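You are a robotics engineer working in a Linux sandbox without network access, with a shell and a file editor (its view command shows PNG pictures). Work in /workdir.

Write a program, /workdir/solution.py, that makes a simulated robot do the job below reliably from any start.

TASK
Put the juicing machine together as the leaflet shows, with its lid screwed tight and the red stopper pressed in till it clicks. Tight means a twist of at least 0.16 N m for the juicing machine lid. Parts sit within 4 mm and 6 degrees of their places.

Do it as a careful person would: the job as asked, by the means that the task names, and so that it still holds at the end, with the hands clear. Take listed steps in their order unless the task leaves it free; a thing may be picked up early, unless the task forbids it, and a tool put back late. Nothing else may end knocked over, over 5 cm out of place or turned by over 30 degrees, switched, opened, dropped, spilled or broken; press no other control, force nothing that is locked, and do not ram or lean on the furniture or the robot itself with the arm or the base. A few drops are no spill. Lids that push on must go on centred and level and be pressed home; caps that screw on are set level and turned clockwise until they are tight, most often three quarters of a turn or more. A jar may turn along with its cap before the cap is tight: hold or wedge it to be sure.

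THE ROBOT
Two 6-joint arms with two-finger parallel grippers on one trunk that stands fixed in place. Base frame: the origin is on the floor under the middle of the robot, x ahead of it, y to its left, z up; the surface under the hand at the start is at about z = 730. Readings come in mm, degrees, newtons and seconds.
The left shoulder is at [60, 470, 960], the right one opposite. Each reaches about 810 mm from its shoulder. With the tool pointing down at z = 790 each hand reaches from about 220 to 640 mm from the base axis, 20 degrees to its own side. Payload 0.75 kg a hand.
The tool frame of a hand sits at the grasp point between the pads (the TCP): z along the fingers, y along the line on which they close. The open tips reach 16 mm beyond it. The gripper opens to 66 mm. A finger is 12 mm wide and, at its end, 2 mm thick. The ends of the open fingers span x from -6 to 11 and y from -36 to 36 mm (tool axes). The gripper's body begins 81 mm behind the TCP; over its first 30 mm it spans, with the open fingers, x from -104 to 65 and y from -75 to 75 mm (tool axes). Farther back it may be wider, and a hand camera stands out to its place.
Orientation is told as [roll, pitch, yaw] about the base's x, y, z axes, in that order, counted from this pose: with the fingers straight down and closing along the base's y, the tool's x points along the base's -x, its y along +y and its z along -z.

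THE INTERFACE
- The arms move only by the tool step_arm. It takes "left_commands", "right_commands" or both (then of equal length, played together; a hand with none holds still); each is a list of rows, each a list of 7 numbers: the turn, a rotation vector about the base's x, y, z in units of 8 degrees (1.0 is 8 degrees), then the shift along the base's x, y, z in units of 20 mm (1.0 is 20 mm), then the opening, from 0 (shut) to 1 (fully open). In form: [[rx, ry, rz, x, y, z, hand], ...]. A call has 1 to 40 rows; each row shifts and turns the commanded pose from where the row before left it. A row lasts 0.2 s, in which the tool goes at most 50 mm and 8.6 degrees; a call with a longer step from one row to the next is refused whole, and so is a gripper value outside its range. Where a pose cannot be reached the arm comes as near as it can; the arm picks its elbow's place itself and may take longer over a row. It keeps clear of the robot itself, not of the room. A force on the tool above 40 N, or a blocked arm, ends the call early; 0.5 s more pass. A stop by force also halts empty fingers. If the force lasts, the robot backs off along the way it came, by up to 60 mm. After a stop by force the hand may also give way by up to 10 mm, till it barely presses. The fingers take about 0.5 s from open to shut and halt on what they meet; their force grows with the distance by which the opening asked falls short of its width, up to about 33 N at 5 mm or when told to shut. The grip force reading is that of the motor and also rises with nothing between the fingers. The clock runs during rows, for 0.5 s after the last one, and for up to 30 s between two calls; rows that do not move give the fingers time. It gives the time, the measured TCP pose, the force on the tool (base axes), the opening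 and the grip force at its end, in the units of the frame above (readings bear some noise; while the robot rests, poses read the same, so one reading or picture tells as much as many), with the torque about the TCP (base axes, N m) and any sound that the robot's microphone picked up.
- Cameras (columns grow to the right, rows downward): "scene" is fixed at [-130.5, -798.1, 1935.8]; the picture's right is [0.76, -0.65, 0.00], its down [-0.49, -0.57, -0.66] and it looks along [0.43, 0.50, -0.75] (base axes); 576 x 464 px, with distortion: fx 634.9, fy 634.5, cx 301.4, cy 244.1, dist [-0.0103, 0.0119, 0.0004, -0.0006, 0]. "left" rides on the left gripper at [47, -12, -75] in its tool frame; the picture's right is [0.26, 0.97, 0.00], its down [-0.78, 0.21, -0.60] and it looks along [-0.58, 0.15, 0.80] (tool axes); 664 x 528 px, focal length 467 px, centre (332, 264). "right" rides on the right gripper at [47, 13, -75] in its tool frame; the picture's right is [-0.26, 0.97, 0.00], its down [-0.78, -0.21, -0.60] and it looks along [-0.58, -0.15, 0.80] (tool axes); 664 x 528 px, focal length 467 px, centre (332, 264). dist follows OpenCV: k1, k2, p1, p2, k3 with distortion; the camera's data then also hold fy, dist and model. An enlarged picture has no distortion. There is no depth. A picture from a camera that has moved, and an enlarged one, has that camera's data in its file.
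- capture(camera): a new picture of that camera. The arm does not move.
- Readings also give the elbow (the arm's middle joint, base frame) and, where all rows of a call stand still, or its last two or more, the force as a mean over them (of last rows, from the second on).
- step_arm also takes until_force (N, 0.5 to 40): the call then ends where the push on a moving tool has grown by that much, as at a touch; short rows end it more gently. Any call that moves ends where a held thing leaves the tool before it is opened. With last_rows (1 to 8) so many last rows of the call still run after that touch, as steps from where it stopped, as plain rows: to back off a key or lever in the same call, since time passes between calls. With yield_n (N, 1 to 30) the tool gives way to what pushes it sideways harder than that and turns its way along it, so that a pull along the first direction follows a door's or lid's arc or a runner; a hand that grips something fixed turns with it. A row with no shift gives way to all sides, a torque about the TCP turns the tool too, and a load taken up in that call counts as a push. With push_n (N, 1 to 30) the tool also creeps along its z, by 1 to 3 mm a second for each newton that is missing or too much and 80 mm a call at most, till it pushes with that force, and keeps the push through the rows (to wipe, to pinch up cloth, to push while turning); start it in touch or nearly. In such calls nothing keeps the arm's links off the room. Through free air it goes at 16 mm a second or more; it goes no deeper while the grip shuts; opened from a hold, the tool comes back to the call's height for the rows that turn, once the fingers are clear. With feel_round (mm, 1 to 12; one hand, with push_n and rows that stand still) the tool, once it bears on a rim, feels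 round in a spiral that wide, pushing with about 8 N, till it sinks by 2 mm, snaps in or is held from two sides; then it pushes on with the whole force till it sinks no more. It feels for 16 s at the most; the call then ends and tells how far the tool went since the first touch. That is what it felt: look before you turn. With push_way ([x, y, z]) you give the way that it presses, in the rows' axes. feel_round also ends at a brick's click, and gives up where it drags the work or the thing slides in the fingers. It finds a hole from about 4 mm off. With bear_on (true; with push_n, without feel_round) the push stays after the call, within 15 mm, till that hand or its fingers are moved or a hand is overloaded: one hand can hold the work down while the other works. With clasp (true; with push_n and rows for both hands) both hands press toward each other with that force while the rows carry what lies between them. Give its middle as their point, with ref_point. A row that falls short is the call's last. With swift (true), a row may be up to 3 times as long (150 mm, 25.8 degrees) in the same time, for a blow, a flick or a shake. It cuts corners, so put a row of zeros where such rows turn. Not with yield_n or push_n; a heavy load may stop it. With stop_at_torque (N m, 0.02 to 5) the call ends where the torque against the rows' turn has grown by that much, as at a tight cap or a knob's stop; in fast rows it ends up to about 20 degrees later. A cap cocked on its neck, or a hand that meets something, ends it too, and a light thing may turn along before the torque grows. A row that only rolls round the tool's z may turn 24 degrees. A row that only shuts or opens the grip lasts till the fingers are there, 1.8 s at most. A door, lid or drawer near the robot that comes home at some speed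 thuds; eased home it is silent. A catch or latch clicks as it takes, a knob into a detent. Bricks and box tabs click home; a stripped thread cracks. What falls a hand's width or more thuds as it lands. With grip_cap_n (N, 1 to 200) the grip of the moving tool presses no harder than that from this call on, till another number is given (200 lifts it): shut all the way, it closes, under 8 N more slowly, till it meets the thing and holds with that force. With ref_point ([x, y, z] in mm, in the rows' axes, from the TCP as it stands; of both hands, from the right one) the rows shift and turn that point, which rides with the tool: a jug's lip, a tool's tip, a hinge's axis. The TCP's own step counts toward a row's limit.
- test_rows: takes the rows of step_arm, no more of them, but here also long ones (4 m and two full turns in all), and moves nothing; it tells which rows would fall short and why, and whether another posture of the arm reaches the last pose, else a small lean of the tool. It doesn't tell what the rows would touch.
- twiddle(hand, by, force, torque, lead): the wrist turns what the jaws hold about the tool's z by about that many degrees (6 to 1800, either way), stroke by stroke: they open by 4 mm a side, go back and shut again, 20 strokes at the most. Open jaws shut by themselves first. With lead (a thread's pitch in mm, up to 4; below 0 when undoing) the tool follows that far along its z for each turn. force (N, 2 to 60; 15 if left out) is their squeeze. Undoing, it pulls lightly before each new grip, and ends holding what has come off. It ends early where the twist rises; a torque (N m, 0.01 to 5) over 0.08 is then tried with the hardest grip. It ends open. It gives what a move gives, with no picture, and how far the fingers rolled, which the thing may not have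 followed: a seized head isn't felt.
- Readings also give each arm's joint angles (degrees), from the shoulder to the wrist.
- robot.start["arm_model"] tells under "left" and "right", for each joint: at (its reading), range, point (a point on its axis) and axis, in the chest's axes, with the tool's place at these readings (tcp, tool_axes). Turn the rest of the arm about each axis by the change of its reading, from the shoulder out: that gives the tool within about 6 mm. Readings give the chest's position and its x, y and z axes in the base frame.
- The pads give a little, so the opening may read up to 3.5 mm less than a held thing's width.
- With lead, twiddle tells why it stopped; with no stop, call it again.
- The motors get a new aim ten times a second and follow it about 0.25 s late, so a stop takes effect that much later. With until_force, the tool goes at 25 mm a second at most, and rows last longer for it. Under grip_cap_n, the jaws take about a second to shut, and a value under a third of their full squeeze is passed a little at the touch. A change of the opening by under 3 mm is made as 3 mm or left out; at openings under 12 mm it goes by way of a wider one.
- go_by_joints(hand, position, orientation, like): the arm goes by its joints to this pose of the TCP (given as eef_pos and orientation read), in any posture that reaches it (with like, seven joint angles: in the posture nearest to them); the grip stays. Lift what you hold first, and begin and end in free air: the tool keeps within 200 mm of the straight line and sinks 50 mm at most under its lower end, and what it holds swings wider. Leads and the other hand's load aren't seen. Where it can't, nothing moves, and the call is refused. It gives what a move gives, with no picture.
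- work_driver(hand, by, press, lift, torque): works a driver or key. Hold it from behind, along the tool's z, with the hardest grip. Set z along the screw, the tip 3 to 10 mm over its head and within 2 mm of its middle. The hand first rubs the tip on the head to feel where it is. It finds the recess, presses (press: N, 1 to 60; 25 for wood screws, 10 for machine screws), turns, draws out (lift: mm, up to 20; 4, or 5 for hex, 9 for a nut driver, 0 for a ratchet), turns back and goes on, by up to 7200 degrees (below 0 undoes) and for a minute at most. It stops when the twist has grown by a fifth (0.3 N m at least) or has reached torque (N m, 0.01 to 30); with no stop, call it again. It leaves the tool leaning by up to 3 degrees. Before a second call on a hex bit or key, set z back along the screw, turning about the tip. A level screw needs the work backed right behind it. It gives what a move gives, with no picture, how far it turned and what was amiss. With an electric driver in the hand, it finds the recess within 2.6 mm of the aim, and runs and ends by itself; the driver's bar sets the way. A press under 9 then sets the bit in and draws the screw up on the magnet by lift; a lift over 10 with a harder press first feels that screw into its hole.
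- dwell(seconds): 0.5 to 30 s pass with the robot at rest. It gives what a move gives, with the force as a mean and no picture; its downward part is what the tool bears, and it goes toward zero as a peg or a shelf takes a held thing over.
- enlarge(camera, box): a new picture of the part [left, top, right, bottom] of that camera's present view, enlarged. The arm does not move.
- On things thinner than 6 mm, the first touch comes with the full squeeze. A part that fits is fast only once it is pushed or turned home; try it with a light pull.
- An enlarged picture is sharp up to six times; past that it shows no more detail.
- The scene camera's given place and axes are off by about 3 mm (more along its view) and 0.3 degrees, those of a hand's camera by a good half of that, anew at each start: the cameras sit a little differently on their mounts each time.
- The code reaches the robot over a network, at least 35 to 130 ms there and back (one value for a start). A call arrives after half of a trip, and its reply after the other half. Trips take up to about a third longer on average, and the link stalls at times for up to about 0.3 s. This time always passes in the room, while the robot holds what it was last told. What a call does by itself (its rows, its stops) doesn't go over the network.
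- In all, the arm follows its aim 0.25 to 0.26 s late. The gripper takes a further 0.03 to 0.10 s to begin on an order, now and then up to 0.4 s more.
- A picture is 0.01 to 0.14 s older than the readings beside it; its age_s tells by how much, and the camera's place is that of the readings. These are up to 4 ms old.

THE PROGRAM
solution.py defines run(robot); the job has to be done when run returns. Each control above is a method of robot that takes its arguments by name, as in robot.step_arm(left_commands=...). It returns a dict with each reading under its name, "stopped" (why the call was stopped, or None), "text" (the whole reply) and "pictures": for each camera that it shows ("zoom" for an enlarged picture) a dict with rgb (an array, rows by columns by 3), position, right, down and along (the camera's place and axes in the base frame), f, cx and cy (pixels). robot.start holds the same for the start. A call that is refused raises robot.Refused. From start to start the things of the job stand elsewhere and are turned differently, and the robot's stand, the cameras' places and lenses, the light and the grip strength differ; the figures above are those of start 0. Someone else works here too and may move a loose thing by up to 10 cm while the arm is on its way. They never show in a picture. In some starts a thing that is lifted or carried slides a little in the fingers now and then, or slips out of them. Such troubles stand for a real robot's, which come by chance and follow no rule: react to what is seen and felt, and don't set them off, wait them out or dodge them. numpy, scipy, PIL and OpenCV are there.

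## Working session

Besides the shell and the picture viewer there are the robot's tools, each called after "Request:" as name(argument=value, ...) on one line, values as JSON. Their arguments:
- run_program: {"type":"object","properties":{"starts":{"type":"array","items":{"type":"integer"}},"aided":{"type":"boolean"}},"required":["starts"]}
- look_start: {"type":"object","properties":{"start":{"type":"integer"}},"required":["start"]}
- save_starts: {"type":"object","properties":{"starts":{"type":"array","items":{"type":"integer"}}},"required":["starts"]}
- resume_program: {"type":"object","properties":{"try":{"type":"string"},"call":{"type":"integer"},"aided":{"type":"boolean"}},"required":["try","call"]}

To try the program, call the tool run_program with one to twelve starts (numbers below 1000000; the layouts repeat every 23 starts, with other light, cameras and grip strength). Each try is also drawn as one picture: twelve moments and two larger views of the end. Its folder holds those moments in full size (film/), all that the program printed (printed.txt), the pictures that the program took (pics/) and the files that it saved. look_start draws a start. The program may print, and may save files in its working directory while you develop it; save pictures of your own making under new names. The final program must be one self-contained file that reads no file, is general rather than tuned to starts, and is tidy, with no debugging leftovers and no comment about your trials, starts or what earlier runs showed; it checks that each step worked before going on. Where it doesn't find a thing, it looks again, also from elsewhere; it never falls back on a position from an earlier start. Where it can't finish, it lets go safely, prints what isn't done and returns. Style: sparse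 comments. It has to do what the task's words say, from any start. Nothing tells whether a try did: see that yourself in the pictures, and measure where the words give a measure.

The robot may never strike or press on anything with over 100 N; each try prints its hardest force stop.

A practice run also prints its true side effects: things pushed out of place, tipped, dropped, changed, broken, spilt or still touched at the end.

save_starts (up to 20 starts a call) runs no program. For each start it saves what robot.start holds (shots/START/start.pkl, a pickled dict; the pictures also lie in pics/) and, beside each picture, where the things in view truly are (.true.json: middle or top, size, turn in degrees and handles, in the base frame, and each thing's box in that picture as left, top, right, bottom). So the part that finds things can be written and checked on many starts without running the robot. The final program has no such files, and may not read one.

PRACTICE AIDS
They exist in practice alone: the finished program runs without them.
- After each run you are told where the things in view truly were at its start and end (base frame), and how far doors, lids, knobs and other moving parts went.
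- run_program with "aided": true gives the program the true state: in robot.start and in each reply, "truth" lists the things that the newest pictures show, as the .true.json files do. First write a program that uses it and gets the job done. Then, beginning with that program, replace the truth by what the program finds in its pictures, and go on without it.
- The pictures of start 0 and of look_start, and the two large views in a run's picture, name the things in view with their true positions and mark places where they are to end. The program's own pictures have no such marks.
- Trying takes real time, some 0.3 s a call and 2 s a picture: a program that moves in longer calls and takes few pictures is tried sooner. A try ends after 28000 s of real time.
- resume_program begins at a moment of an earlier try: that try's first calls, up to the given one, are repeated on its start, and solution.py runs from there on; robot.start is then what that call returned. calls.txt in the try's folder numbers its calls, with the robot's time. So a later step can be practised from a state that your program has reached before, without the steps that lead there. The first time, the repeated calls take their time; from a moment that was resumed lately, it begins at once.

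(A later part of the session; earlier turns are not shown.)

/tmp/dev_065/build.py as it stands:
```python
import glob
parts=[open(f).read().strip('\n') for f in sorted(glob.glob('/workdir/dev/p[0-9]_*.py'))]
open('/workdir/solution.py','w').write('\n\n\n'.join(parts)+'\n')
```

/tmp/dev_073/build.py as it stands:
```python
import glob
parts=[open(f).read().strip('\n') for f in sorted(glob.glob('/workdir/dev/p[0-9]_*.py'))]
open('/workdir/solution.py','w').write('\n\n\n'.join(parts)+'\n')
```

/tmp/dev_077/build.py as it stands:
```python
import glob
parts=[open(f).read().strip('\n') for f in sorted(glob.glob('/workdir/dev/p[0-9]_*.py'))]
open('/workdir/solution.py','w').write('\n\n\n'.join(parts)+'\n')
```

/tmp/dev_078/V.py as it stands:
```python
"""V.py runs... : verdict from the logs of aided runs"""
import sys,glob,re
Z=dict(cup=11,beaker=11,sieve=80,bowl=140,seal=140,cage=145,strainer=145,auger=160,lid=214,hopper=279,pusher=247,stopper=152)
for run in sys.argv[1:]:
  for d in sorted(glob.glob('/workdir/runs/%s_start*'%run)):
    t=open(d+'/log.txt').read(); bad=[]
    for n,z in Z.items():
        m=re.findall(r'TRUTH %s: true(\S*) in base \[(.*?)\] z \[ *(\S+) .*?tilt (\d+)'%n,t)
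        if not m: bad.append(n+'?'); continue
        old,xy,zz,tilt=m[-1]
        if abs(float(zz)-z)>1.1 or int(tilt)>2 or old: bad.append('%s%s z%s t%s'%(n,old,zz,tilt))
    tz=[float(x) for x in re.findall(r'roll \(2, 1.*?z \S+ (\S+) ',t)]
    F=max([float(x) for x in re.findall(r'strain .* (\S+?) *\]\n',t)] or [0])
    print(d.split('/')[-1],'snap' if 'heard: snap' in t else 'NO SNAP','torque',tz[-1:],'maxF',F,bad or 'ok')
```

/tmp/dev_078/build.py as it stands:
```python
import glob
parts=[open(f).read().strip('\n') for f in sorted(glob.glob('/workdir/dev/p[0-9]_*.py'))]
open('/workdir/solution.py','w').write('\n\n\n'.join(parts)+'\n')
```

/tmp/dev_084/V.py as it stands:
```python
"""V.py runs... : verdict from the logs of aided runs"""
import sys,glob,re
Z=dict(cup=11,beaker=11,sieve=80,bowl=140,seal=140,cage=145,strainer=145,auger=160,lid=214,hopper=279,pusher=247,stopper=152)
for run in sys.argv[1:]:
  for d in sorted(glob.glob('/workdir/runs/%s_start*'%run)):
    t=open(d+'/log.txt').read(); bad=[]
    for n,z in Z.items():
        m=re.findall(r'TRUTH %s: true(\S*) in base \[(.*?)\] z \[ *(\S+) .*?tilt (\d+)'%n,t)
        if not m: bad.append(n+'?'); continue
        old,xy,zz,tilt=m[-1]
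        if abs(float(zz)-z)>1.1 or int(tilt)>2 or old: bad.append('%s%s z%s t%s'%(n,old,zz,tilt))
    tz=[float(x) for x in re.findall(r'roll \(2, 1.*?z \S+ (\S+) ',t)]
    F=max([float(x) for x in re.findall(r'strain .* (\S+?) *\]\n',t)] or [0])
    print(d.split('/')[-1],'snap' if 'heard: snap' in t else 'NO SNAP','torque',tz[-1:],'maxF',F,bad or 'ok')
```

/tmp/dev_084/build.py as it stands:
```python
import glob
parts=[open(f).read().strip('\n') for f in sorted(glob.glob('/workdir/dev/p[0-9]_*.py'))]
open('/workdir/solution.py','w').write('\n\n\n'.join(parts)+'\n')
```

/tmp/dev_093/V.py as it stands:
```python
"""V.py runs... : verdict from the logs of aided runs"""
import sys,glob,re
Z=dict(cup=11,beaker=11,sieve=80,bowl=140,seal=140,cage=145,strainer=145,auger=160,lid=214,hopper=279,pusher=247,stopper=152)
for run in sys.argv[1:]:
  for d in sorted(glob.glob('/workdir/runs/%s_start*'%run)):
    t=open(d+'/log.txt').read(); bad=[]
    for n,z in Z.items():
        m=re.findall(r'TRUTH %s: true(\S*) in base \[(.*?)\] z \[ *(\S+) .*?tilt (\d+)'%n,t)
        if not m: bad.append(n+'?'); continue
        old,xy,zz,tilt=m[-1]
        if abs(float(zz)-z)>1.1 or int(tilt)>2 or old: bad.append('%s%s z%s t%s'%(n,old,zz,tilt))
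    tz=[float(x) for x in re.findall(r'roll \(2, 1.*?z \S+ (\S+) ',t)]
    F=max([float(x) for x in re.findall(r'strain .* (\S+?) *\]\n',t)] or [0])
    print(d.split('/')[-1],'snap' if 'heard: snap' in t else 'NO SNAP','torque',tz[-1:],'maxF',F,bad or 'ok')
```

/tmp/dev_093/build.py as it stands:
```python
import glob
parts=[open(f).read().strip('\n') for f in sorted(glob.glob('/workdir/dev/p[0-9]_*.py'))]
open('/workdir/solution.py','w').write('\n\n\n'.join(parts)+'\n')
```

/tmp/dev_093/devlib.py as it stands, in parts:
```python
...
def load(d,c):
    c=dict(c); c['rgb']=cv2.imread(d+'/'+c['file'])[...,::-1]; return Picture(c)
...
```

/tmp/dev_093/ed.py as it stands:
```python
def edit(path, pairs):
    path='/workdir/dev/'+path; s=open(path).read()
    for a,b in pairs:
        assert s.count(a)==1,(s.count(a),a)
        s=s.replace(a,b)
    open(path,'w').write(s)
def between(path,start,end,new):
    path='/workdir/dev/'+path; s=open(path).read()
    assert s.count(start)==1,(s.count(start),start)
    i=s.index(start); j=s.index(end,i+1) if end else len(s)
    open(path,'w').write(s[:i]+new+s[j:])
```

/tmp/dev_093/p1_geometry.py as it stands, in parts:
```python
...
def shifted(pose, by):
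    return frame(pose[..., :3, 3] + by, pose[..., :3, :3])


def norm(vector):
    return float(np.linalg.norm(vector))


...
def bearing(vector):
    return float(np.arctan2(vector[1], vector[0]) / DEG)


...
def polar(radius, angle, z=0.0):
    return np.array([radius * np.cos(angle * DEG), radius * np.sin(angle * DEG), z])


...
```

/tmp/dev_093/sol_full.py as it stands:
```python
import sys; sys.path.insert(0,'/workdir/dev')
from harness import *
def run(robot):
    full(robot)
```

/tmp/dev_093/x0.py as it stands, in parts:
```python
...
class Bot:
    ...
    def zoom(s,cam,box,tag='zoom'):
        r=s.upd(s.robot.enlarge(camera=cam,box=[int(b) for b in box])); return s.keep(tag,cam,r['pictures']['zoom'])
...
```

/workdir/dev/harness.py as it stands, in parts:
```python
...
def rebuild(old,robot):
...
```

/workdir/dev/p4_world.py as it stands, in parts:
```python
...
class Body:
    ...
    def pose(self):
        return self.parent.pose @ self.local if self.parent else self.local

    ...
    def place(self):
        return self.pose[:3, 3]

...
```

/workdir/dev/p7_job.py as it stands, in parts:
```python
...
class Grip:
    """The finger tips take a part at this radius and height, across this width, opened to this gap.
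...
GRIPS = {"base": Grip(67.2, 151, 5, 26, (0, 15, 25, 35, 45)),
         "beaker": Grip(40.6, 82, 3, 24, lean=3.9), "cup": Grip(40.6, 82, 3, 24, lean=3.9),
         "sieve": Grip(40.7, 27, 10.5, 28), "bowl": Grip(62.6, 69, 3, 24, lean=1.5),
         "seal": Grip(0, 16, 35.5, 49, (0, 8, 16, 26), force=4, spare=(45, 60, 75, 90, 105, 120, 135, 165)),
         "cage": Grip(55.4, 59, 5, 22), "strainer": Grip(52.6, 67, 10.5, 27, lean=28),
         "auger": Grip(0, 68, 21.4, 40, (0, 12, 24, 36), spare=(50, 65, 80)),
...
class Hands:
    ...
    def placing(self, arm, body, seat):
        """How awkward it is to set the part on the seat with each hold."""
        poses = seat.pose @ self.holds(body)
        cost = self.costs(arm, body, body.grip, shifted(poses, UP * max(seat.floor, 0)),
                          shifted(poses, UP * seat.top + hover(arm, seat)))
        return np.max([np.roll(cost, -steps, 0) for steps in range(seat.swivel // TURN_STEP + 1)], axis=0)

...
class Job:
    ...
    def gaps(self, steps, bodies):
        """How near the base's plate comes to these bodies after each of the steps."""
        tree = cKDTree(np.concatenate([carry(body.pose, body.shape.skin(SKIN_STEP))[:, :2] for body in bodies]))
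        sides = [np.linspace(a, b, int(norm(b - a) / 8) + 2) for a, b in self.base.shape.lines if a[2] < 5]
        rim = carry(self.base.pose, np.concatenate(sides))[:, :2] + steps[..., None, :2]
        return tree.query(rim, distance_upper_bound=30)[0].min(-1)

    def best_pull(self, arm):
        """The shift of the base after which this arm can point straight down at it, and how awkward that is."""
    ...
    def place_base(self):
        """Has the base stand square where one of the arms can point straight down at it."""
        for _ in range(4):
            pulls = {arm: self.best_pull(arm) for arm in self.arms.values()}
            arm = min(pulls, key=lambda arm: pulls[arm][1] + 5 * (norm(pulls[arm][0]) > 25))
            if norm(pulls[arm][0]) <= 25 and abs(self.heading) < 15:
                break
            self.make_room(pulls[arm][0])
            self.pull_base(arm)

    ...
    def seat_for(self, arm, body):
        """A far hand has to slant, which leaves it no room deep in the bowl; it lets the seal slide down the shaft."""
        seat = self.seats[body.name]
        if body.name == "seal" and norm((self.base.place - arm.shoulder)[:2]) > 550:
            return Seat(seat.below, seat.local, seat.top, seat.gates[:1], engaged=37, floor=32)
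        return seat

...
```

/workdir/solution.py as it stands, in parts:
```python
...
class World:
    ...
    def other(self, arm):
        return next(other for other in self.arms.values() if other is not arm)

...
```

```bash
cd /workdir && python3 dev/build.py; d=$(ls -d runs/*_start246 | tail -1); echo $d; grep -E "EXC|SAY|SPOT|refind|choose|MOVE|PICK|SET_ASIDE|jaws 0|TRUTH|!!|held|free" $d/log.txt | cut -c1-165 | head -40
```

```text
runs/095_start246
 487 #423   refind seal 1.00 [ 380. -301.  745.] tilt 0 shares [0.43] ev [(0.44, 1.0)] n [93] | true [380.0, -301.0, 747.0] 11
 487 #423  choose seal cost inf z at pick [-0.   -0.26  0.97] put [-0.01 -0.26  0.97] [393.  75. 867.]
 487 #423  MOVE seal
 487 #423  choose seal cost inf z at pick [-0.   -0.26  0.97]
 487 #423  choose seal cost 0.0 z at pick [ 0. -0. -1.]
 490 #424  PICK right seal
 492 #427   free seal 0.37 in base [   2.  -374.7] z 5.9 | true in base [  12.1 -372.9] z [ 3. 32.] tilt 11 yaw -132
 496 #431   free seal 0.34 in base [   2.  -374.2] z 6.0 | true in base [  12.1 -372.9] z [ 3. 32.] tilt 11 yaw -132
 500 #434    jaws 0 -> 37.6 3.2
 502 #437   held seal 0.61 in base [   4.  -374.9] z 36.9 F [ 0.2 -0.7 -3.2] | true in base [  14.2 -374.8] z [33. 61.] tilt 10 yaw -132
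 502 #437  SET_ASIDE right
 504 #440   held seal 0.67 in base [  67.9 -369.6] z 35.4 F [-2.5 -2.6  0.9] | true in base [  79.9 -368.4] z [35. 55.] tilt 2 yaw -137
 518 #451   refind seal 1.00 [ 449. -298.  745.] tilt 0 shares [0.85] ev [(0.67, 1.0)] n [93] | true [453.0, -300.0, 744.0] 0
 518 #451  choose seal cost inf z at pick [ 0.   -0.26  0.97] put [-0.01 -0.26  0.97] [393.  76. 867.]
 518 #451  MOVE seal
 518 #451  choose seal cost inf z at pick [ 0.   -0.26  0.97]
 518 #451  choose seal cost 0.0 z at pick [-0. -0. -1.]
 521 #452  PICK right seal
 523 #455   free seal 0.00 in base [  70.4 -368.8] z 6.0 | true in base [  70.2 -353.9] z [ 5. 24.] tilt 0 yaw -137
 523 #455 SAY setback: the seal is not where it was approach:327 < pick:336 < move:655 < bring:743 < install:821 < next_part:881 < attempt:870
 526 #457   refind seal 1.00 [ 404. -253.  745.] tilt 0 shares [0.85] ev [(0.69, 1.0)] n [98] | true [407.0, -255.0, 744.0] 0
 530 #461   SPOT seal 0.73 ev 0.67/1.00 [ 404. -253.  744.] tilt 0 miss 4 true tilt 0 
 530 #461  choose seal cost inf z at pick [ 0.   -0.26  0.97] put [-0.01 -0.26  0.97] [393.  76. 867.]
 530 #461  MOVE seal
 530 #461  choose seal cost inf z at pick [ 0.   -0.26  0.97]
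 530 #461  choose seal cost 0.0 z at pick [-0. -0. -1.]
 533 #462  PICK right seal
 538 #465   free seal 0.79 in base [  22.8 -325.2] z 5.8 | true in base [  36.6 -325.6] z [ 5. 24.] tilt 0 yaw -137
 541 #469   free seal 0.73 in base [  22.8 -325.2] z 5.9 | true in base [  36.6 -325.6] z [ 5. 24.] tilt 0 yaw -137
 546 #472    jaws 0 -> 34.8 4.2
 548 #475   held seal 0.57 in base [  21.2 -324.7] z 34.9 F [ 0.2  0.1 -3.4] | true in base [  35.6 -325.6] z [35. 54.] tilt 0 yaw -137
 548 #475  SET_ASIDE right
 550 #478   held seal 0.59 in base [  69.9 -372.8] z 36.1 F [-3.4 -1.1  0.6] | true in base [  84.2 -373.1] z [35. 55.] tilt 1 yaw -113
 568 #489   refind seal 1.00 [ 449. -303.  745.] tilt 0 shares [0.84] ev [(0.69, 1.0)] n [93] | true [452.0, -305.0, 744.0] 0
 568 #489  choose seal cost inf z at pick [ 0.1  -0.24  0.97] put [-0.   -0.26  0.97] [394.  76. 867.]
 568 #489  MOVE seal
 568 #489  choose seal cost inf z at pick [ 0.1  -0.24  0.97]
 568 #489  choose seal cost 0.0 z at pick [-0. -0. -1.]
 571 #490  PICK right seal
 577 #493   free seal 0.80 in base [  69.9 -373.8] z 5.9 | true in base [  84.2 -373.1] z [ 5. 24.] tilt 0 yaw -115
```

```bash
cd /workdir && python3 dev/build.py && for d in runs/0[5-8]*_start{16,108,131,154,223} ; do [ -f $d/log.txt ] && { echo $d $(grep "  pull" $d/log.txt | tail -2 | cut -c10-75 | tr '\n' '|') ; grep "choose seal" $d/log.txt | head -1 | cut -c1-130; }; done 2>/dev/null | head -20; cat > /tmp/pl.py <<'E'
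import sys; sys.path.insert(0,'/workdir/dev')
from harness import *
import harness
n0,old=pickle.load(open('/workdir/runs/095_start246/ck_end.pkl','rb'))
class R: Refused=Exception
job=rebuild(old,R()); w=job.world; base=job.base
print('base',base.place.round(1),round(job.heading,1),'trays',[t.place.round() for t in job.trays])
for a in job.arms.values(): s,c=job.best_pull(a); print(a.name,s.round(),round(c,1))
P0=base.pose.copy()
for dx,dy in ((0,0),(-10,0),(0,-10),(-10,-10),(-15,-20),(-15,-30)):
    base.local=shifted(P0,np.array([dx,dy,0.])); out=[]
    arm=job.arms['right']
    for n in ('seal','cage','strainer'):
        b=job.things[n]; b.grip=GRIPS[n]; c=job.hands.placing(arm,b,job.seat_for(arm,b))+b.grip.cost; out.append('%s %.1f'%(n,c.min()))
    print(base.place[:2].round(),'far %.0f'%norm((base.place-arm.shoulder)[:2]),'gap %.0f'%job.gaps(np.zeros((1,3)),job.trays)[0],out)
E
python3 /tmp/pl.py
```

```text
runs/063_start154 pull [10. 1. 0.] 1.6 base [358.3 50.5 730.2] -4.7 true [359.| pull [ 10. -94. 0.] 67.5 base [358.3 50.5 730.2] -4.7 true [|
 341 #291  choose seal cost 7.3 z at pick [-0.19 -0.2  -0.96] put [ 0.21  0.17 -0.96] [356.  48. 896.]
runs/078_start223 pull [9. 4. 0.] 1.5 base [362.1 48.6 729.7] -4.2 true [362. 4| pull [ 10. -94. 0.] 67.4 base [362.1 48.6 729.7] -4.2 true [|
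 308 #257  choose seal cost 6.7 z at pick [-0.27  0.07 -0.96] put [ 0.02  0.27 -0.96] [363.  45. 896.]
base [393.4  73.6 730.3] -2.1 trays [array([545., 435., 730.]), array([ 542., -211.,  730.])]
left [-24. -18.   0.] 2.5
right [ -19. -119.    0.] 69.5
[393.  74.] far 638 gap 21 ['seal inf', 'cage 13.7', 'strainer 10.8']
[383.  74.] far 633 gap 26 ['seal inf', 'cage 12.1', 'strainer 10.5']
[393.  64.] far 629 gap 12 ['seal inf', 'cage 10.9', 'strainer 10.5']
[383.  64.] far 624 gap 16 ['seal inf', 'cage 10.0', 'strainer 10.5']
[378.  54.] far 613 gap 10 ['seal 11.6', 'cage 9.8', 'strainer 10.5']
[378.  44.] far 604 gap 2 ['seal 9.2', 'cage 9.8', 'strainer 10.5']
```

```bash
cd /workdir && cat >> /tmp/pl.py <<'E'
print('slants')
b=job.things['seal']
for dx,dy in ((0,0),(-10,0),(-10,-10),(-12,-15),(-15,-20)):
    base.local=shifted(P0,np.array([dx,dy,0.])); out=[]
    for s in (16,21,26,30,34,38):
        b.grip=Grip(0,16,35.5,49,(s,),force=4,spare=()); out.append('%d:%.1f'%(s,job.hands.placing(arm,b,job.seat_for(arm,b)).min()))
    print('far %.0f'%norm((base.place-arm.shoulder)[:2]),out)
E
python3 /tmp/pl.py | sed -n '/slants/,$p'
```

```text
slants
far 638 ['16:inf', '21:inf', '26:inf', '30:inf', '34:inf', '38:inf']
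far 633 ['16:inf', '21:20.3', '26:inf', '30:inf', '34:inf', '38:inf']
far 624 ['16:inf', '21:16.5', '26:inf', '30:inf', '34:inf', '38:inf']
far 619 ['16:inf', '21:15.8', '26:inf', '30:inf', '34:inf', '38:inf']
far 613 ['16:11.3', '21:14.9', '26:inf', '30:inf', '34:inf', '38:inf']
```

```bash
cd /workdir/dev && python3 - <<'E'
from ed import *
edit('p7_job.py',[
 ('49, (0, 8, 16, 26), force=4','49, (0, 8, 16, 21, 26), force=4'),
 ('''        """Has the base stand square where one of the arms can point straight down at it."""
''','''        """Has the base stand square where one arm can point straight down at it and the other can reach into it."""
'''),
 ('''            if norm(pulls[arm][0]) <= 25 and abs(self.heading) < 15:
''','''            far = norm((self.base.place - self.world.other(arm).shoulder)[:2])
            if norm(pulls[arm][0]) <= (25 if far < 613 else 12) and abs(self.heading) < 15:
''')])
E
cd /workdir && python3 dev/build.py && awk 'length>120' solution.py; cp solution.py /tmp/solution_096.py; rm -rf /tmp/dev_096; cp -r dev /tmp/dev_096; cp dev/sol_full.py solution.py
```

```text
(no output)
```

Request:
run_program(starts=[246], aided=true)

```text
start 246: the program ran to its end; ended at 778 s after 619 calls; force stops 0; side effects: none; picture: runs/096_start246/film.png
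truly, at the start (base frame, mm): juicing machine base middle [498.0, 96.0, 823.0], turned -94.0 degrees; pulp cup middle [520.0, -315.0, 782.0], turned -90.0 degrees; juice beaker middle [520.0, -115.0, 782.0], turned -90.0 degrees; froth sieve middle [435.0, -215.0, 750.0], turned -90.0 degrees; juicing bowl middle [615.0, 504.0, 777.0], turned -87.0 degrees; shaft seal middle [324.0, -214.0, 740.0], turned 109.0 degrees; wiper cage middle [645.0, -140.0, 766.0], turned -90.0 degrees; strainer basket middle [645.0, -290.0, 772.0], turned -90.0 degrees; juicing auger middle [528.0, 365.0, 775.0], turned -179.0 degrees; feed hopper middle [651.0, 350.0, 757.0], turned -87.0 degrees; food pusher middle [422.0, 360.0, 780.0], turned -87.0 degrees; juicing machine lid middle [448.0, 504.0, 775.0], turned -87.0 degrees; spout stopper middle [448.0, -143.0, 746.0], turned -103.0 degrees
truly, at the end (base frame, mm): juicing machine base middle [362.0, 74.0, 823.0], turned -92.0 degrees; pulp cup middle [301.0, 148.0, 789.0], turned 79.0 degrees; froth sieve middle [295.0, 7.0, 825.0], turned 165.0 degrees; juicing bowl middle [382.0, 73.0, 912.0], turned -93.0 degrees; shaft seal middle [366.0, -299.0, 745.0], turned 90.0 degrees; wiper cage middle [648.0, -139.0, 766.0], turned -90.0 degrees; strainer basket middle [648.0, -289.0, 772.0], turned -90.0 degrees; juicing auger middle [528.0, 365.0, 775.0], turned -179.0 degrees; feed hopper middle [651.0, 350.0, 757.0], turned -87.0 degrees; food pusher middle [422.0, 360.0, 780.0], turned -87.0 degrees; juicing machine lid middle [448.0, 504.0, 775.0], turned -87.0 degrees; spout stopper middle [452.0, -144.0, 746.0], turned -12.0 degrees; juicing machine parts tray middle [544.0, 436.0, 734.0], turned -87.0 degrees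; juicing machine fittings tray middle [548.0, -214.0, 734.0], turned -90.0 degrees
gave up ['seal', 'cage', 'strainer', 'auger', 'lid', 'hopper', 'pusher', 'stopper']
```

```bash
cd /workdir && python3 dev/build.py; d=$(ls -d runs/*_start246 | tail -1); echo $d; python3 dev/V.py $(basename $d | cut -c1-3); grep -E "PULL_BASE|EXC|SAY|choose seal| MOVE " $d/log.txt | cut -c1-150 | head; grep "  pull" $d/log.txt | tail -2 | cut -c1-110
```

```text
runs/096_start246
096_start246 NO SNAP torque [] maxF 0 ['seal?', 'cage?', 'strainer?', 'auger?', 'lid?', 'hopper?', 'pusher?', 'stopper?']
  33 #23 PULL_BASE left
 120 #84 SAY setback: the right hand cannot reach so far reach:217 < lower:422 < bring:753 < install:822 < next_part:882 < attempt:871
 175 #120 SAY setback: the right hand cannot reach so far reach:217 < lower:422 < bring:753 < install:822 < next_part:882 < attempt:871
 416 #331  choose seal cost inf z at pick [ 0.   -0.26  0.97] put [-0.01 -0.26  0.97] [398.  76. 865.]
 416 #331  MOVE seal
 416 #331  choose seal cost inf z at pick [ 0.   -0.26  0.97]
 416 #331  choose seal cost 0.0 z at pick [-0.  0. -1.]
 452 #360  choose seal cost inf z at pick [ 0.12 -0.23  0.97] put [-0.01 -0.26  0.97] [398.  76. 865.]
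 452 #360  MOVE seal
 452 #360  choose seal cost inf z at pick [ 0.12 -0.23  0.97]
 355 #278   pull [-0.  0.  0.] 15.6 base [397.7  73.  729.3] -2.4 true [399.  73.] -2.0 [array([ 0.4, -0.8, -0
 355 #278   pull [ -25. -117.    0.] 69.1 base [397.7  73.  729.3] -2.4 true [399.  73.] -2.0 [array([ 0.4, -0
```

```bash
cd /workdir && grep "  pull" runs/096_start246/log.txt | head -16 | sed 's/array//g' | cut -c1-135; for d in runs/063_start154 runs/078_start223; do echo $d; grep "  pull" $d/log.txt | head -12 | cut -c1-85; done; cat > /tmp/bp.py <<'E'
import sys; sys.path.insert(0,'/workdir/dev')
from harness import *
n0,old=pickle.load(open('/workdir/runs/096_start246/ck_pull.pkl','rb'))
class R: Refused=Exception
job=rebuild(old,R()); base=job.base
print('base',base.place.round(1),round(job.heading,1),'trays',[(t.place.round(),round(bearing(t.pose[:3,0]),1)) for t in job.trays])
for a in range(150,271,15):
    print(a,job.gaps(np.arange(0,60,5)[:,None]*polar(1,a),job.trays).round())
E
python3 /tmp/bp.py
```

```text
  33 #23   pull [-159.  -17.    0.] 9.5 base [531.2  93.3 729.4] -3.3 true [535.  93.] -4.0 [([ 1.6, -0.9, -0.4]), ([ 4. ,  2.5, -0.1])
  33 #23   pull [-163. -132.    0.] 72.7 base [531.2  93.3 729.4] -3.3 true [535.  93.] -4.0 [([ 1.6, -0.9, -0.4]), ([ 4. ,  2.5, -0.1]
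  33 #23   pull [-159.  -17.    0.] 9.5 base [531.2  93.3 729.4] -3.3 true [535.  93.] -4.0 [([ 1.6, -0.9, -0.4]), ([ 4. ,  2.5, -0.1])
  63 #38   pull [-159.  -17.    0.] 9.9 base [531.6  93.3 729.2] -3.4 true [534.  93.] -4.0 [([ 3. , -3.1,  2.4]), ([-1. , -0.8,  0.8])
  65 #41   pull [-144.  -15.    0.] 10.4 base [515.3  94.1 728.9] -1.7 true [516.  94.] -2.0 [([13.6, -1.2, -7. ]), ([ 0. , -0.7,  0.7]
  67 #44   pull [-125.   -7.    0.] 10.8 base [492.2  89.1 728.7] -1.5 true [492.  88.] -2.0 [([13.7, -0.1, -9.1]), ([ 0. , -0.6,  0.2]
  70 #47   pull [-100.   -5.    0.] 9.6 base [467.9  83.9 728.7] -2.1 true [470.  85.] -2.0 [([13.3, -1.1, -6.8]), ([-0.5,  0. , -0.4])
  72 #50   pull [-80.   0.   0.] 9.8 base [445.8  80.4 728.6] -1.9 true [445.  80.] -2.0 [([14.7, -2.2, -7.6]), ([-0.3, -0.6,  0.8])]
  75 #53   pull [-55.   0.   0.] 11.2 base [421.   76.5 728.5] -2.0 true [420.  76.] -2.0 [([ 11.9,  -0.8, -10.5]), ([-0.8, -0.4,  1. ]
  78 #56   pull [-0.  0.  0.] 15.3 base [398.3  71.6 728.6] -2.1 true [400.  73.] -2.0 [([14.2, -4.2, -7.9]), ([ 0.5, -0.4, -0.1])]
  83 #61   pull [0. 0. 0.] 15.7 base [396.5  71.6 728.7] -2.1 true [399.  73.] -2.0 [([-0.4, -0.1, -2.3]), ([-0.1,  0. ,  0.5])]
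  83 #61   pull [ -25. -117.    0.] 69.7 base [396.5  71.6 728.7] -2.1 true [399.  73.] -2.0 [([-0.4, -0.1, -2.3]), ([-0.1,  0. ,  0.5]
 144 #99   pull [0. 0. 0.] 16.7 base [397.1  73.1 728.9] -1.9 true [399.  73.] -2.0 [([0. , 0.5, 0.5]), ([ 0.1, -0.6, -2.9])]
 144 #99   pull [ -25. -117.    0.] 70.0 base [397.1  73.1 728.9] -1.9 true [399.  73.] -2.0 [([0. , 0.5, 0.5]), ([ 0.1, -0.6, -2.9])]
 200 #135   pull [-0.  0.  0.] 16.6 base [397.3  73.2 729.1] -2.1 true [399.  73.] -2.0 [([ 0.2, -0.5, -0.4]), ([ 0.5, -1.3, -3. ])]
 200 #135   pull [ -25. -117.    0.] 70.4 base [397.3  73.2 729.1] -2.1 true [399.  73.] -2.0 [([ 0.2, -0.5, -0.4]), ([ 0.5, -1.3, -3. 
runs/063_start154
  29 #19   pull [-163.  -26.    0.] 5.8 base [532.4  93.8 729.5] -3.6 true [535.  93.
  29 #19   pull [-163. -132.    0.] 71.8 base [532.4  93.8 729.5] -3.6 true [535.  93
  29 #19   pull [-163.  -26.    0.] 5.8 base [532.4  93.8 729.5] -3.6 true [535.  93.
  59 #34   pull [-163.  -26.    0.] 5.8 base [532.3  93.5 729.3] -3.5 true [535.  93.
  61 #37   pull [-153.  -24.    0.] 5.7 base [519.5  91.8 729. ] -3.4 true [517.  89.
  64 #40   pull [-125.   -7.    0.] 8.1 base [494.4  82.3 729.1] -2.5 true [495.  81.
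  66 #43   pull [-105.    0.    0.] 9.5 base [473.6  77.9 728.9] -2.9 true [470.  75.
  69 #46   pull [-80.   0.   0.] 26.3 base [448.8  69.9 729. ] -3.4 true [449.  69.] 
  72 #49   pull [-60.   6.   0.] 24.8 base [428.   65.9 728.9] -3.5 true [424.  64.] 
  74 #52   pull [-30.   0.   0.] 5.9 base [401.6  59.3 729. ] -4.2 true [402.  59.] -
  77 #55   pull [-9. -4.  0.] 1.5 base [380.7  56.  729. ] -4.1 true [376.  54.] -4.0
  79 #58   pull [17. 11.  0.] 2.6 base [351.1  42.1 729. ] -2.0 true [347.  40.] -2.0
runs/078_start223
  35 #23   pull [-163.  -26.    0.] 6.5 base [531.7  92.3 730. ] -3.2 true [535.  93.
  35 #23   pull [-156. -141.    0.] 72.4 base [531.7  92.3 730. ] -3.2 true [535.  93
  35 #23   pull [-163.  -26.    0.] 6.5 base [531.7  92.3 730. ] -3.2 true [535.  93.
  65 #37   pull [-163.  -26.    0.] 6.3 base [532.   93.1 730. ] -3.2 true [535.  93.
  68 #40   pull [-148.  -23.    0.] 5.8 base [515.7  91.8 729.8] -3.1 true [518.  92.
  70 #43   pull [-129.  -14.    0.] 7.1 base [495.7  86.5 729.5] -2.6 true [497.  86.
  73 #46   pull [-104.  -11.    0.] 7.4 base [473.7  80.2 729.4] -3.6 true [475.  80.
  75 #49   pull [-85.  -4.   0.] 12.0 base [452.9  74.4 729.4] -3.9 true [455.  75.] 
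  78 #52   pull [-65.  -3.   0.] 19.9 base [434.5  71.  729.2] -3.4 true [433.  70.] 
  80 #55   pull [-44.  -7.   0.] 6.2 base [414.8  65.2 729.4] -4.2 true [416.  66.] -
  82 #58   pull [-25.  -4.   0.] 3.2 base [395.7  60.3 729.3] -3.8 true [395.  59.] -
  85 #61   pull [-10.  -1.   0.] 1.9 base [379.5  54.4 729.3] -3.5 true [381.  55.] -
base [396.5  71.6 728.7] -2.1 trays [(array([540., 435., 729.]), 2.5), (array([ 447., -215.,  730.]), -0.0)]
150 [ 8. 10. 13. 15. 18. 20. 22. 25. 27. 30. inf inf]
165 [ 8.  9. 10. 11. 13. 14. 15. 17. 18. 19. 20. 22.]
180 [8. 7. 7. 7. 7. 7. 7. 7. 7. 7. 7. 7.]
195 [8. 6. 5. 4. 3. 2. 0. 1. 1. 1. 1. 1.]
210 [8. 5. 3. 0. 0. 1. 1. 1. 1. 1. 1. 0.]
225 [8. 4. 1. 0. 1. 0. 1. 1. 1. 1. 1. 0.]
240 [8. 3. 0. 1. 1. 0. 1. 1. 0. 0. 0. 1.]
255 [8. 3. 0. 1. 0. 1. 0. 0. 0. 1. 0. 1.]
270 [8. 3. 0. 1. 1. 1. 0. 1. 1. 1. 1. 1.]
```

```bash
cd /workdir && grep -E " look " runs/096_start246/log.txt | head -12 | cut -c1-130; python3 - <<'E'
import cv2,glob,numpy as np
d='/workdir/runs/096_start246/'
fs=sorted(glob.glob(d+'pics/*zoom.png'))[:3]+sorted(glob.glob(d+'o0*.jpg'))[6:9]
ims=[cv2.resize(cv2.imread(f),(500,400)) for f in fs]; print([f.split('/')[-1] for f in fs])
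cv2.imwrite('/tmp/m.png',np.vstack([np.hstack(ims[:3]),np.hstack(ims[3:])]))
E
sed -n 60,88p dev/p6_find.py
```

```text
   6 #6     look left base:54 left:70 right:23
   6 #7     look right base:55 left:31 right:22
  10 #9     look left base:52 left:69 right:14
  13 #11     look left base:40 left:66
  16 #13     look left base:80 left:65
  19 #15     look left base:54 left:55
  25 #17     look right base:57 right:26
  28 #19     look right right:25
  30 #21     look right right:50
  33 #23     look right base:55 right:34
  48 #25     look right base:47 left:35 right:56 bowl:71 lid:70 beake:97 hoppe?0 pushe:56 auger:67
  53 #27     look left bowl:51 auger:65 lid:65 pushe:67 left:56 base:48 hoppe:91
['004_zoom.png', '005_zoom.png', '006_zoom.png', 'o0017.jpg', 'o0019.jpg', 'o0021.jpg']
        seen = rng.permutation(np.flatnonzero(~shape.hides(frame(), eye, points)))[:50 if coarse else 250]
        pixels, _, free = self.sample(poses, points[seen])
        along = self.sample(poses, points[seen] + tangents[seen])[0] - pixels
        blur = (3 if self.picture.f / np.median(depth[chosen]) < 1.3 else 6) if coarse else 1.5
        edge = self.picture.match(pixels, along[..., ::-1] * (1, -1), blur) * (blur / 1.5) ** 0.5
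        score[chosen], shown[chosen] = (edge * free).mean(1), free.mean(1)
        if body.name in PAINT:
            points = rng.permutation(shape.skin(SKIN_STEP))[:120]
            _, whole, free = self.sample(poses, points[~shape.hides(frame(), eye, points)][:16 if coarse else 60])
            tolerance = np.r_[0.45, 0.09 + 0.2 * np.abs(PAINT[body.name][1:])]
            off = ((self.tint[whole[..., 1], whole[..., 0]] - PAINT[body.name]) / tolerance) ** 2
            weight = {"stopper": 1.5, "seal": 0.6, "cup": 0.45}.get(body.name, 0.3)
            score[chosen] += weight * ((np.exp(-0.5 * off.sum(2)) - 0.3) * free).mean(1)
        return score, shown


def postures(body):
    return POSTURES.get(body.name, (0,))


def toppled(body):
    return body.lying and postures(body)[0] == 0


def on_side(pose):
    return 45 < tilt_of(pose) < 135


def end_for_end(body, pose):
```

View /tmp/m.png

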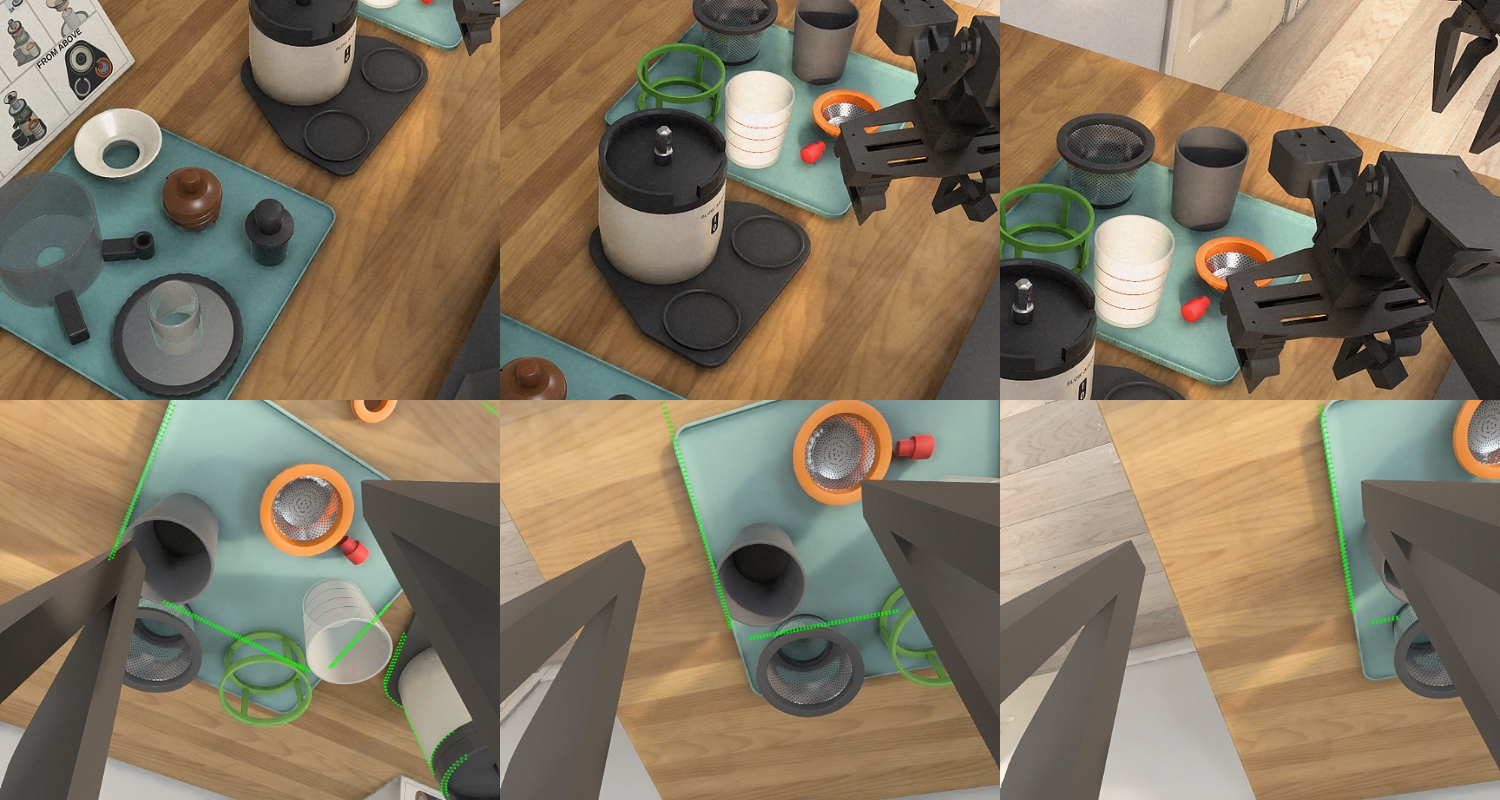

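```bash
cd /workdir && ls dev && wc -l dev/p*.py solution.py && grep -n "def \|^class " dev/p7_job.py
```

```text
C.py
D.py
D.sh
L.sh
M.py
R.py
S.sh
T.py
V.py
__pycache__
build.py
c1.py
c2.py
c3.py
c4.py
c5.py
c6.py
c7.py
c8.py
c9.py
d1.py
d2.py
d3.py
d4.py
d5.py
devlib.py
dry.py
dryall.sh
e1.py
e2.py
e3.py
e4.py
ed.py
f0.py
f1.py
f2.py
f3.py
f4.py
g1.py
g2.py
g3.py
harness.py
l1.py
old_p7.txt
p1_geometry.py
p2_shapes.py
p3_vision.py
p4_world.py
p5_motion.py
p6_find.py
p7_job.py
r1.py
r2.py
r3.py
r4.py
r5.py
r6.py
replay.py
resid.sh
s1.py
sol_full.py
sv.py
t1.py
t2.py
t3.py
t4.py
x0.py
   255 dev/p1_geometry.py
   100 dev/p2_shapes.py
   172 dev/p3_vision.py
   274 dev/p4_world.py
   267 dev/p5_motion.py
   169 dev/p6_find.py
   916 dev/p7_job.py
  2165 solution.py
  4318 total
3:class Grip:
10:    def __init__(self, radius, height, width, gap, slants=(0, 12, 24), lean=0.0, force=200, spare=(42, 55)):
21:class Seat:
29:    def __init__(self, below, local, top=0, gates=(), engaged=0, floor=-3, swivel=0):
34:    def pose(self):
37:    def offset(self, body):
82:def hover(arm, seat):
89:class Eyes:
92:    def __init__(self, world, mover):
95:    def view(self, arm, target, size, dips, subject=None, busy=()):
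119:    def watch(self, arm, body, pose, busy):
123:    def park(self, arm):
126:    def examine(self, body, arms):
132:    def confirm(self, body, arms):
138:    def doubt(self, body):
142:    def survey(self):
164:    def tell_apart(self, dark, light, views):
171:    def scan(self, arm):
180:    def assume(self, body, pose):
187:    def trial(self, body, views, pose, askew):
194:    def refind(self, body, views):
208:    def plainness(self, arm, body, share):
214:    def spot(self, arm, body, size, dips):
240:    def spotted(self, body, size, dips):
247:    def inspect(self, body):
272:class Hands:
275:    def __init__(self, world, mover, eyes):
278:    def way_in(self, body, hold):
287:    def holds(self, body):
292:    def costs(self, arm, body, grip, *stations):
295:    def placing(self, arm, body, seat):
302:    def choose(self, arm, body, seat=None):
321:    def approach(self, arm, body, hold, gap, back, clear):
334:    def pick(self, arm, body, hold):
353:    def holding(self, arm):
356:    def find_load(self, arm, slip, arms):
360:        def share(drop):
373:    def check_hold(self, arm, slip, arms):
377:    def goal(self, arm, seat, planned, height, aside=0):
385:    def sink(self, arm, seat, planned, floor, aside=0, swivel=0):
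407:    def lower(self, arm, seat, planned):
433:    def centred(self, arm, seat, planned):
443:    def release(self, arm):
452:    def free_spots(self, arm, body):
464:    def landing(self, arm, spots):
479:    def set_aside(self, arm):
490:    def let_down(self, arm):
497:    def press(self, body, seat):
530:    def roll_to(self, arm, angle):
536:    def wind(self, arm):
551:    def screw(self, lid):
581:class Job:
582:    def __init__(self, robot):
595:    def heading(self):
598:    def gaps(self, steps, bodies):
605:    def best_pull(self, arm):
617:    def place_base(self):
628:    def make_room(self, step):
635:    def way_to_move(self, arm, body):
644:    def move(self, body):
659:    def take_collar(self, arm):
679:    def pull_base(self, arm):
710:    def seat_for(self, arm, body):
717:    def find(self, body):
724:    def look_into(self, body):
731:    def bring(self, body):
756:    def locate(self, body, drop):
766:        def share(guess):
774:    def follow(self, body):
780:    def fell(self, body, point):
785:    def seated(self, body):
789:    def ready_to_press(self, body):
794:    def press_home(self, body):
808:    def tighten(self, lid):
815:    def install(self, body):
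831:    def review(self):
841:    def recover(self):
860:    def dropped(self, arm):
869:    def attempt(self, step, *arguments):
877:    def persist(self, step):
881:    def next_part(self):
885:    def stand_back(self):
889:    def assemble(self):
900:    def withdraw(self):
909:def run(robot):
```

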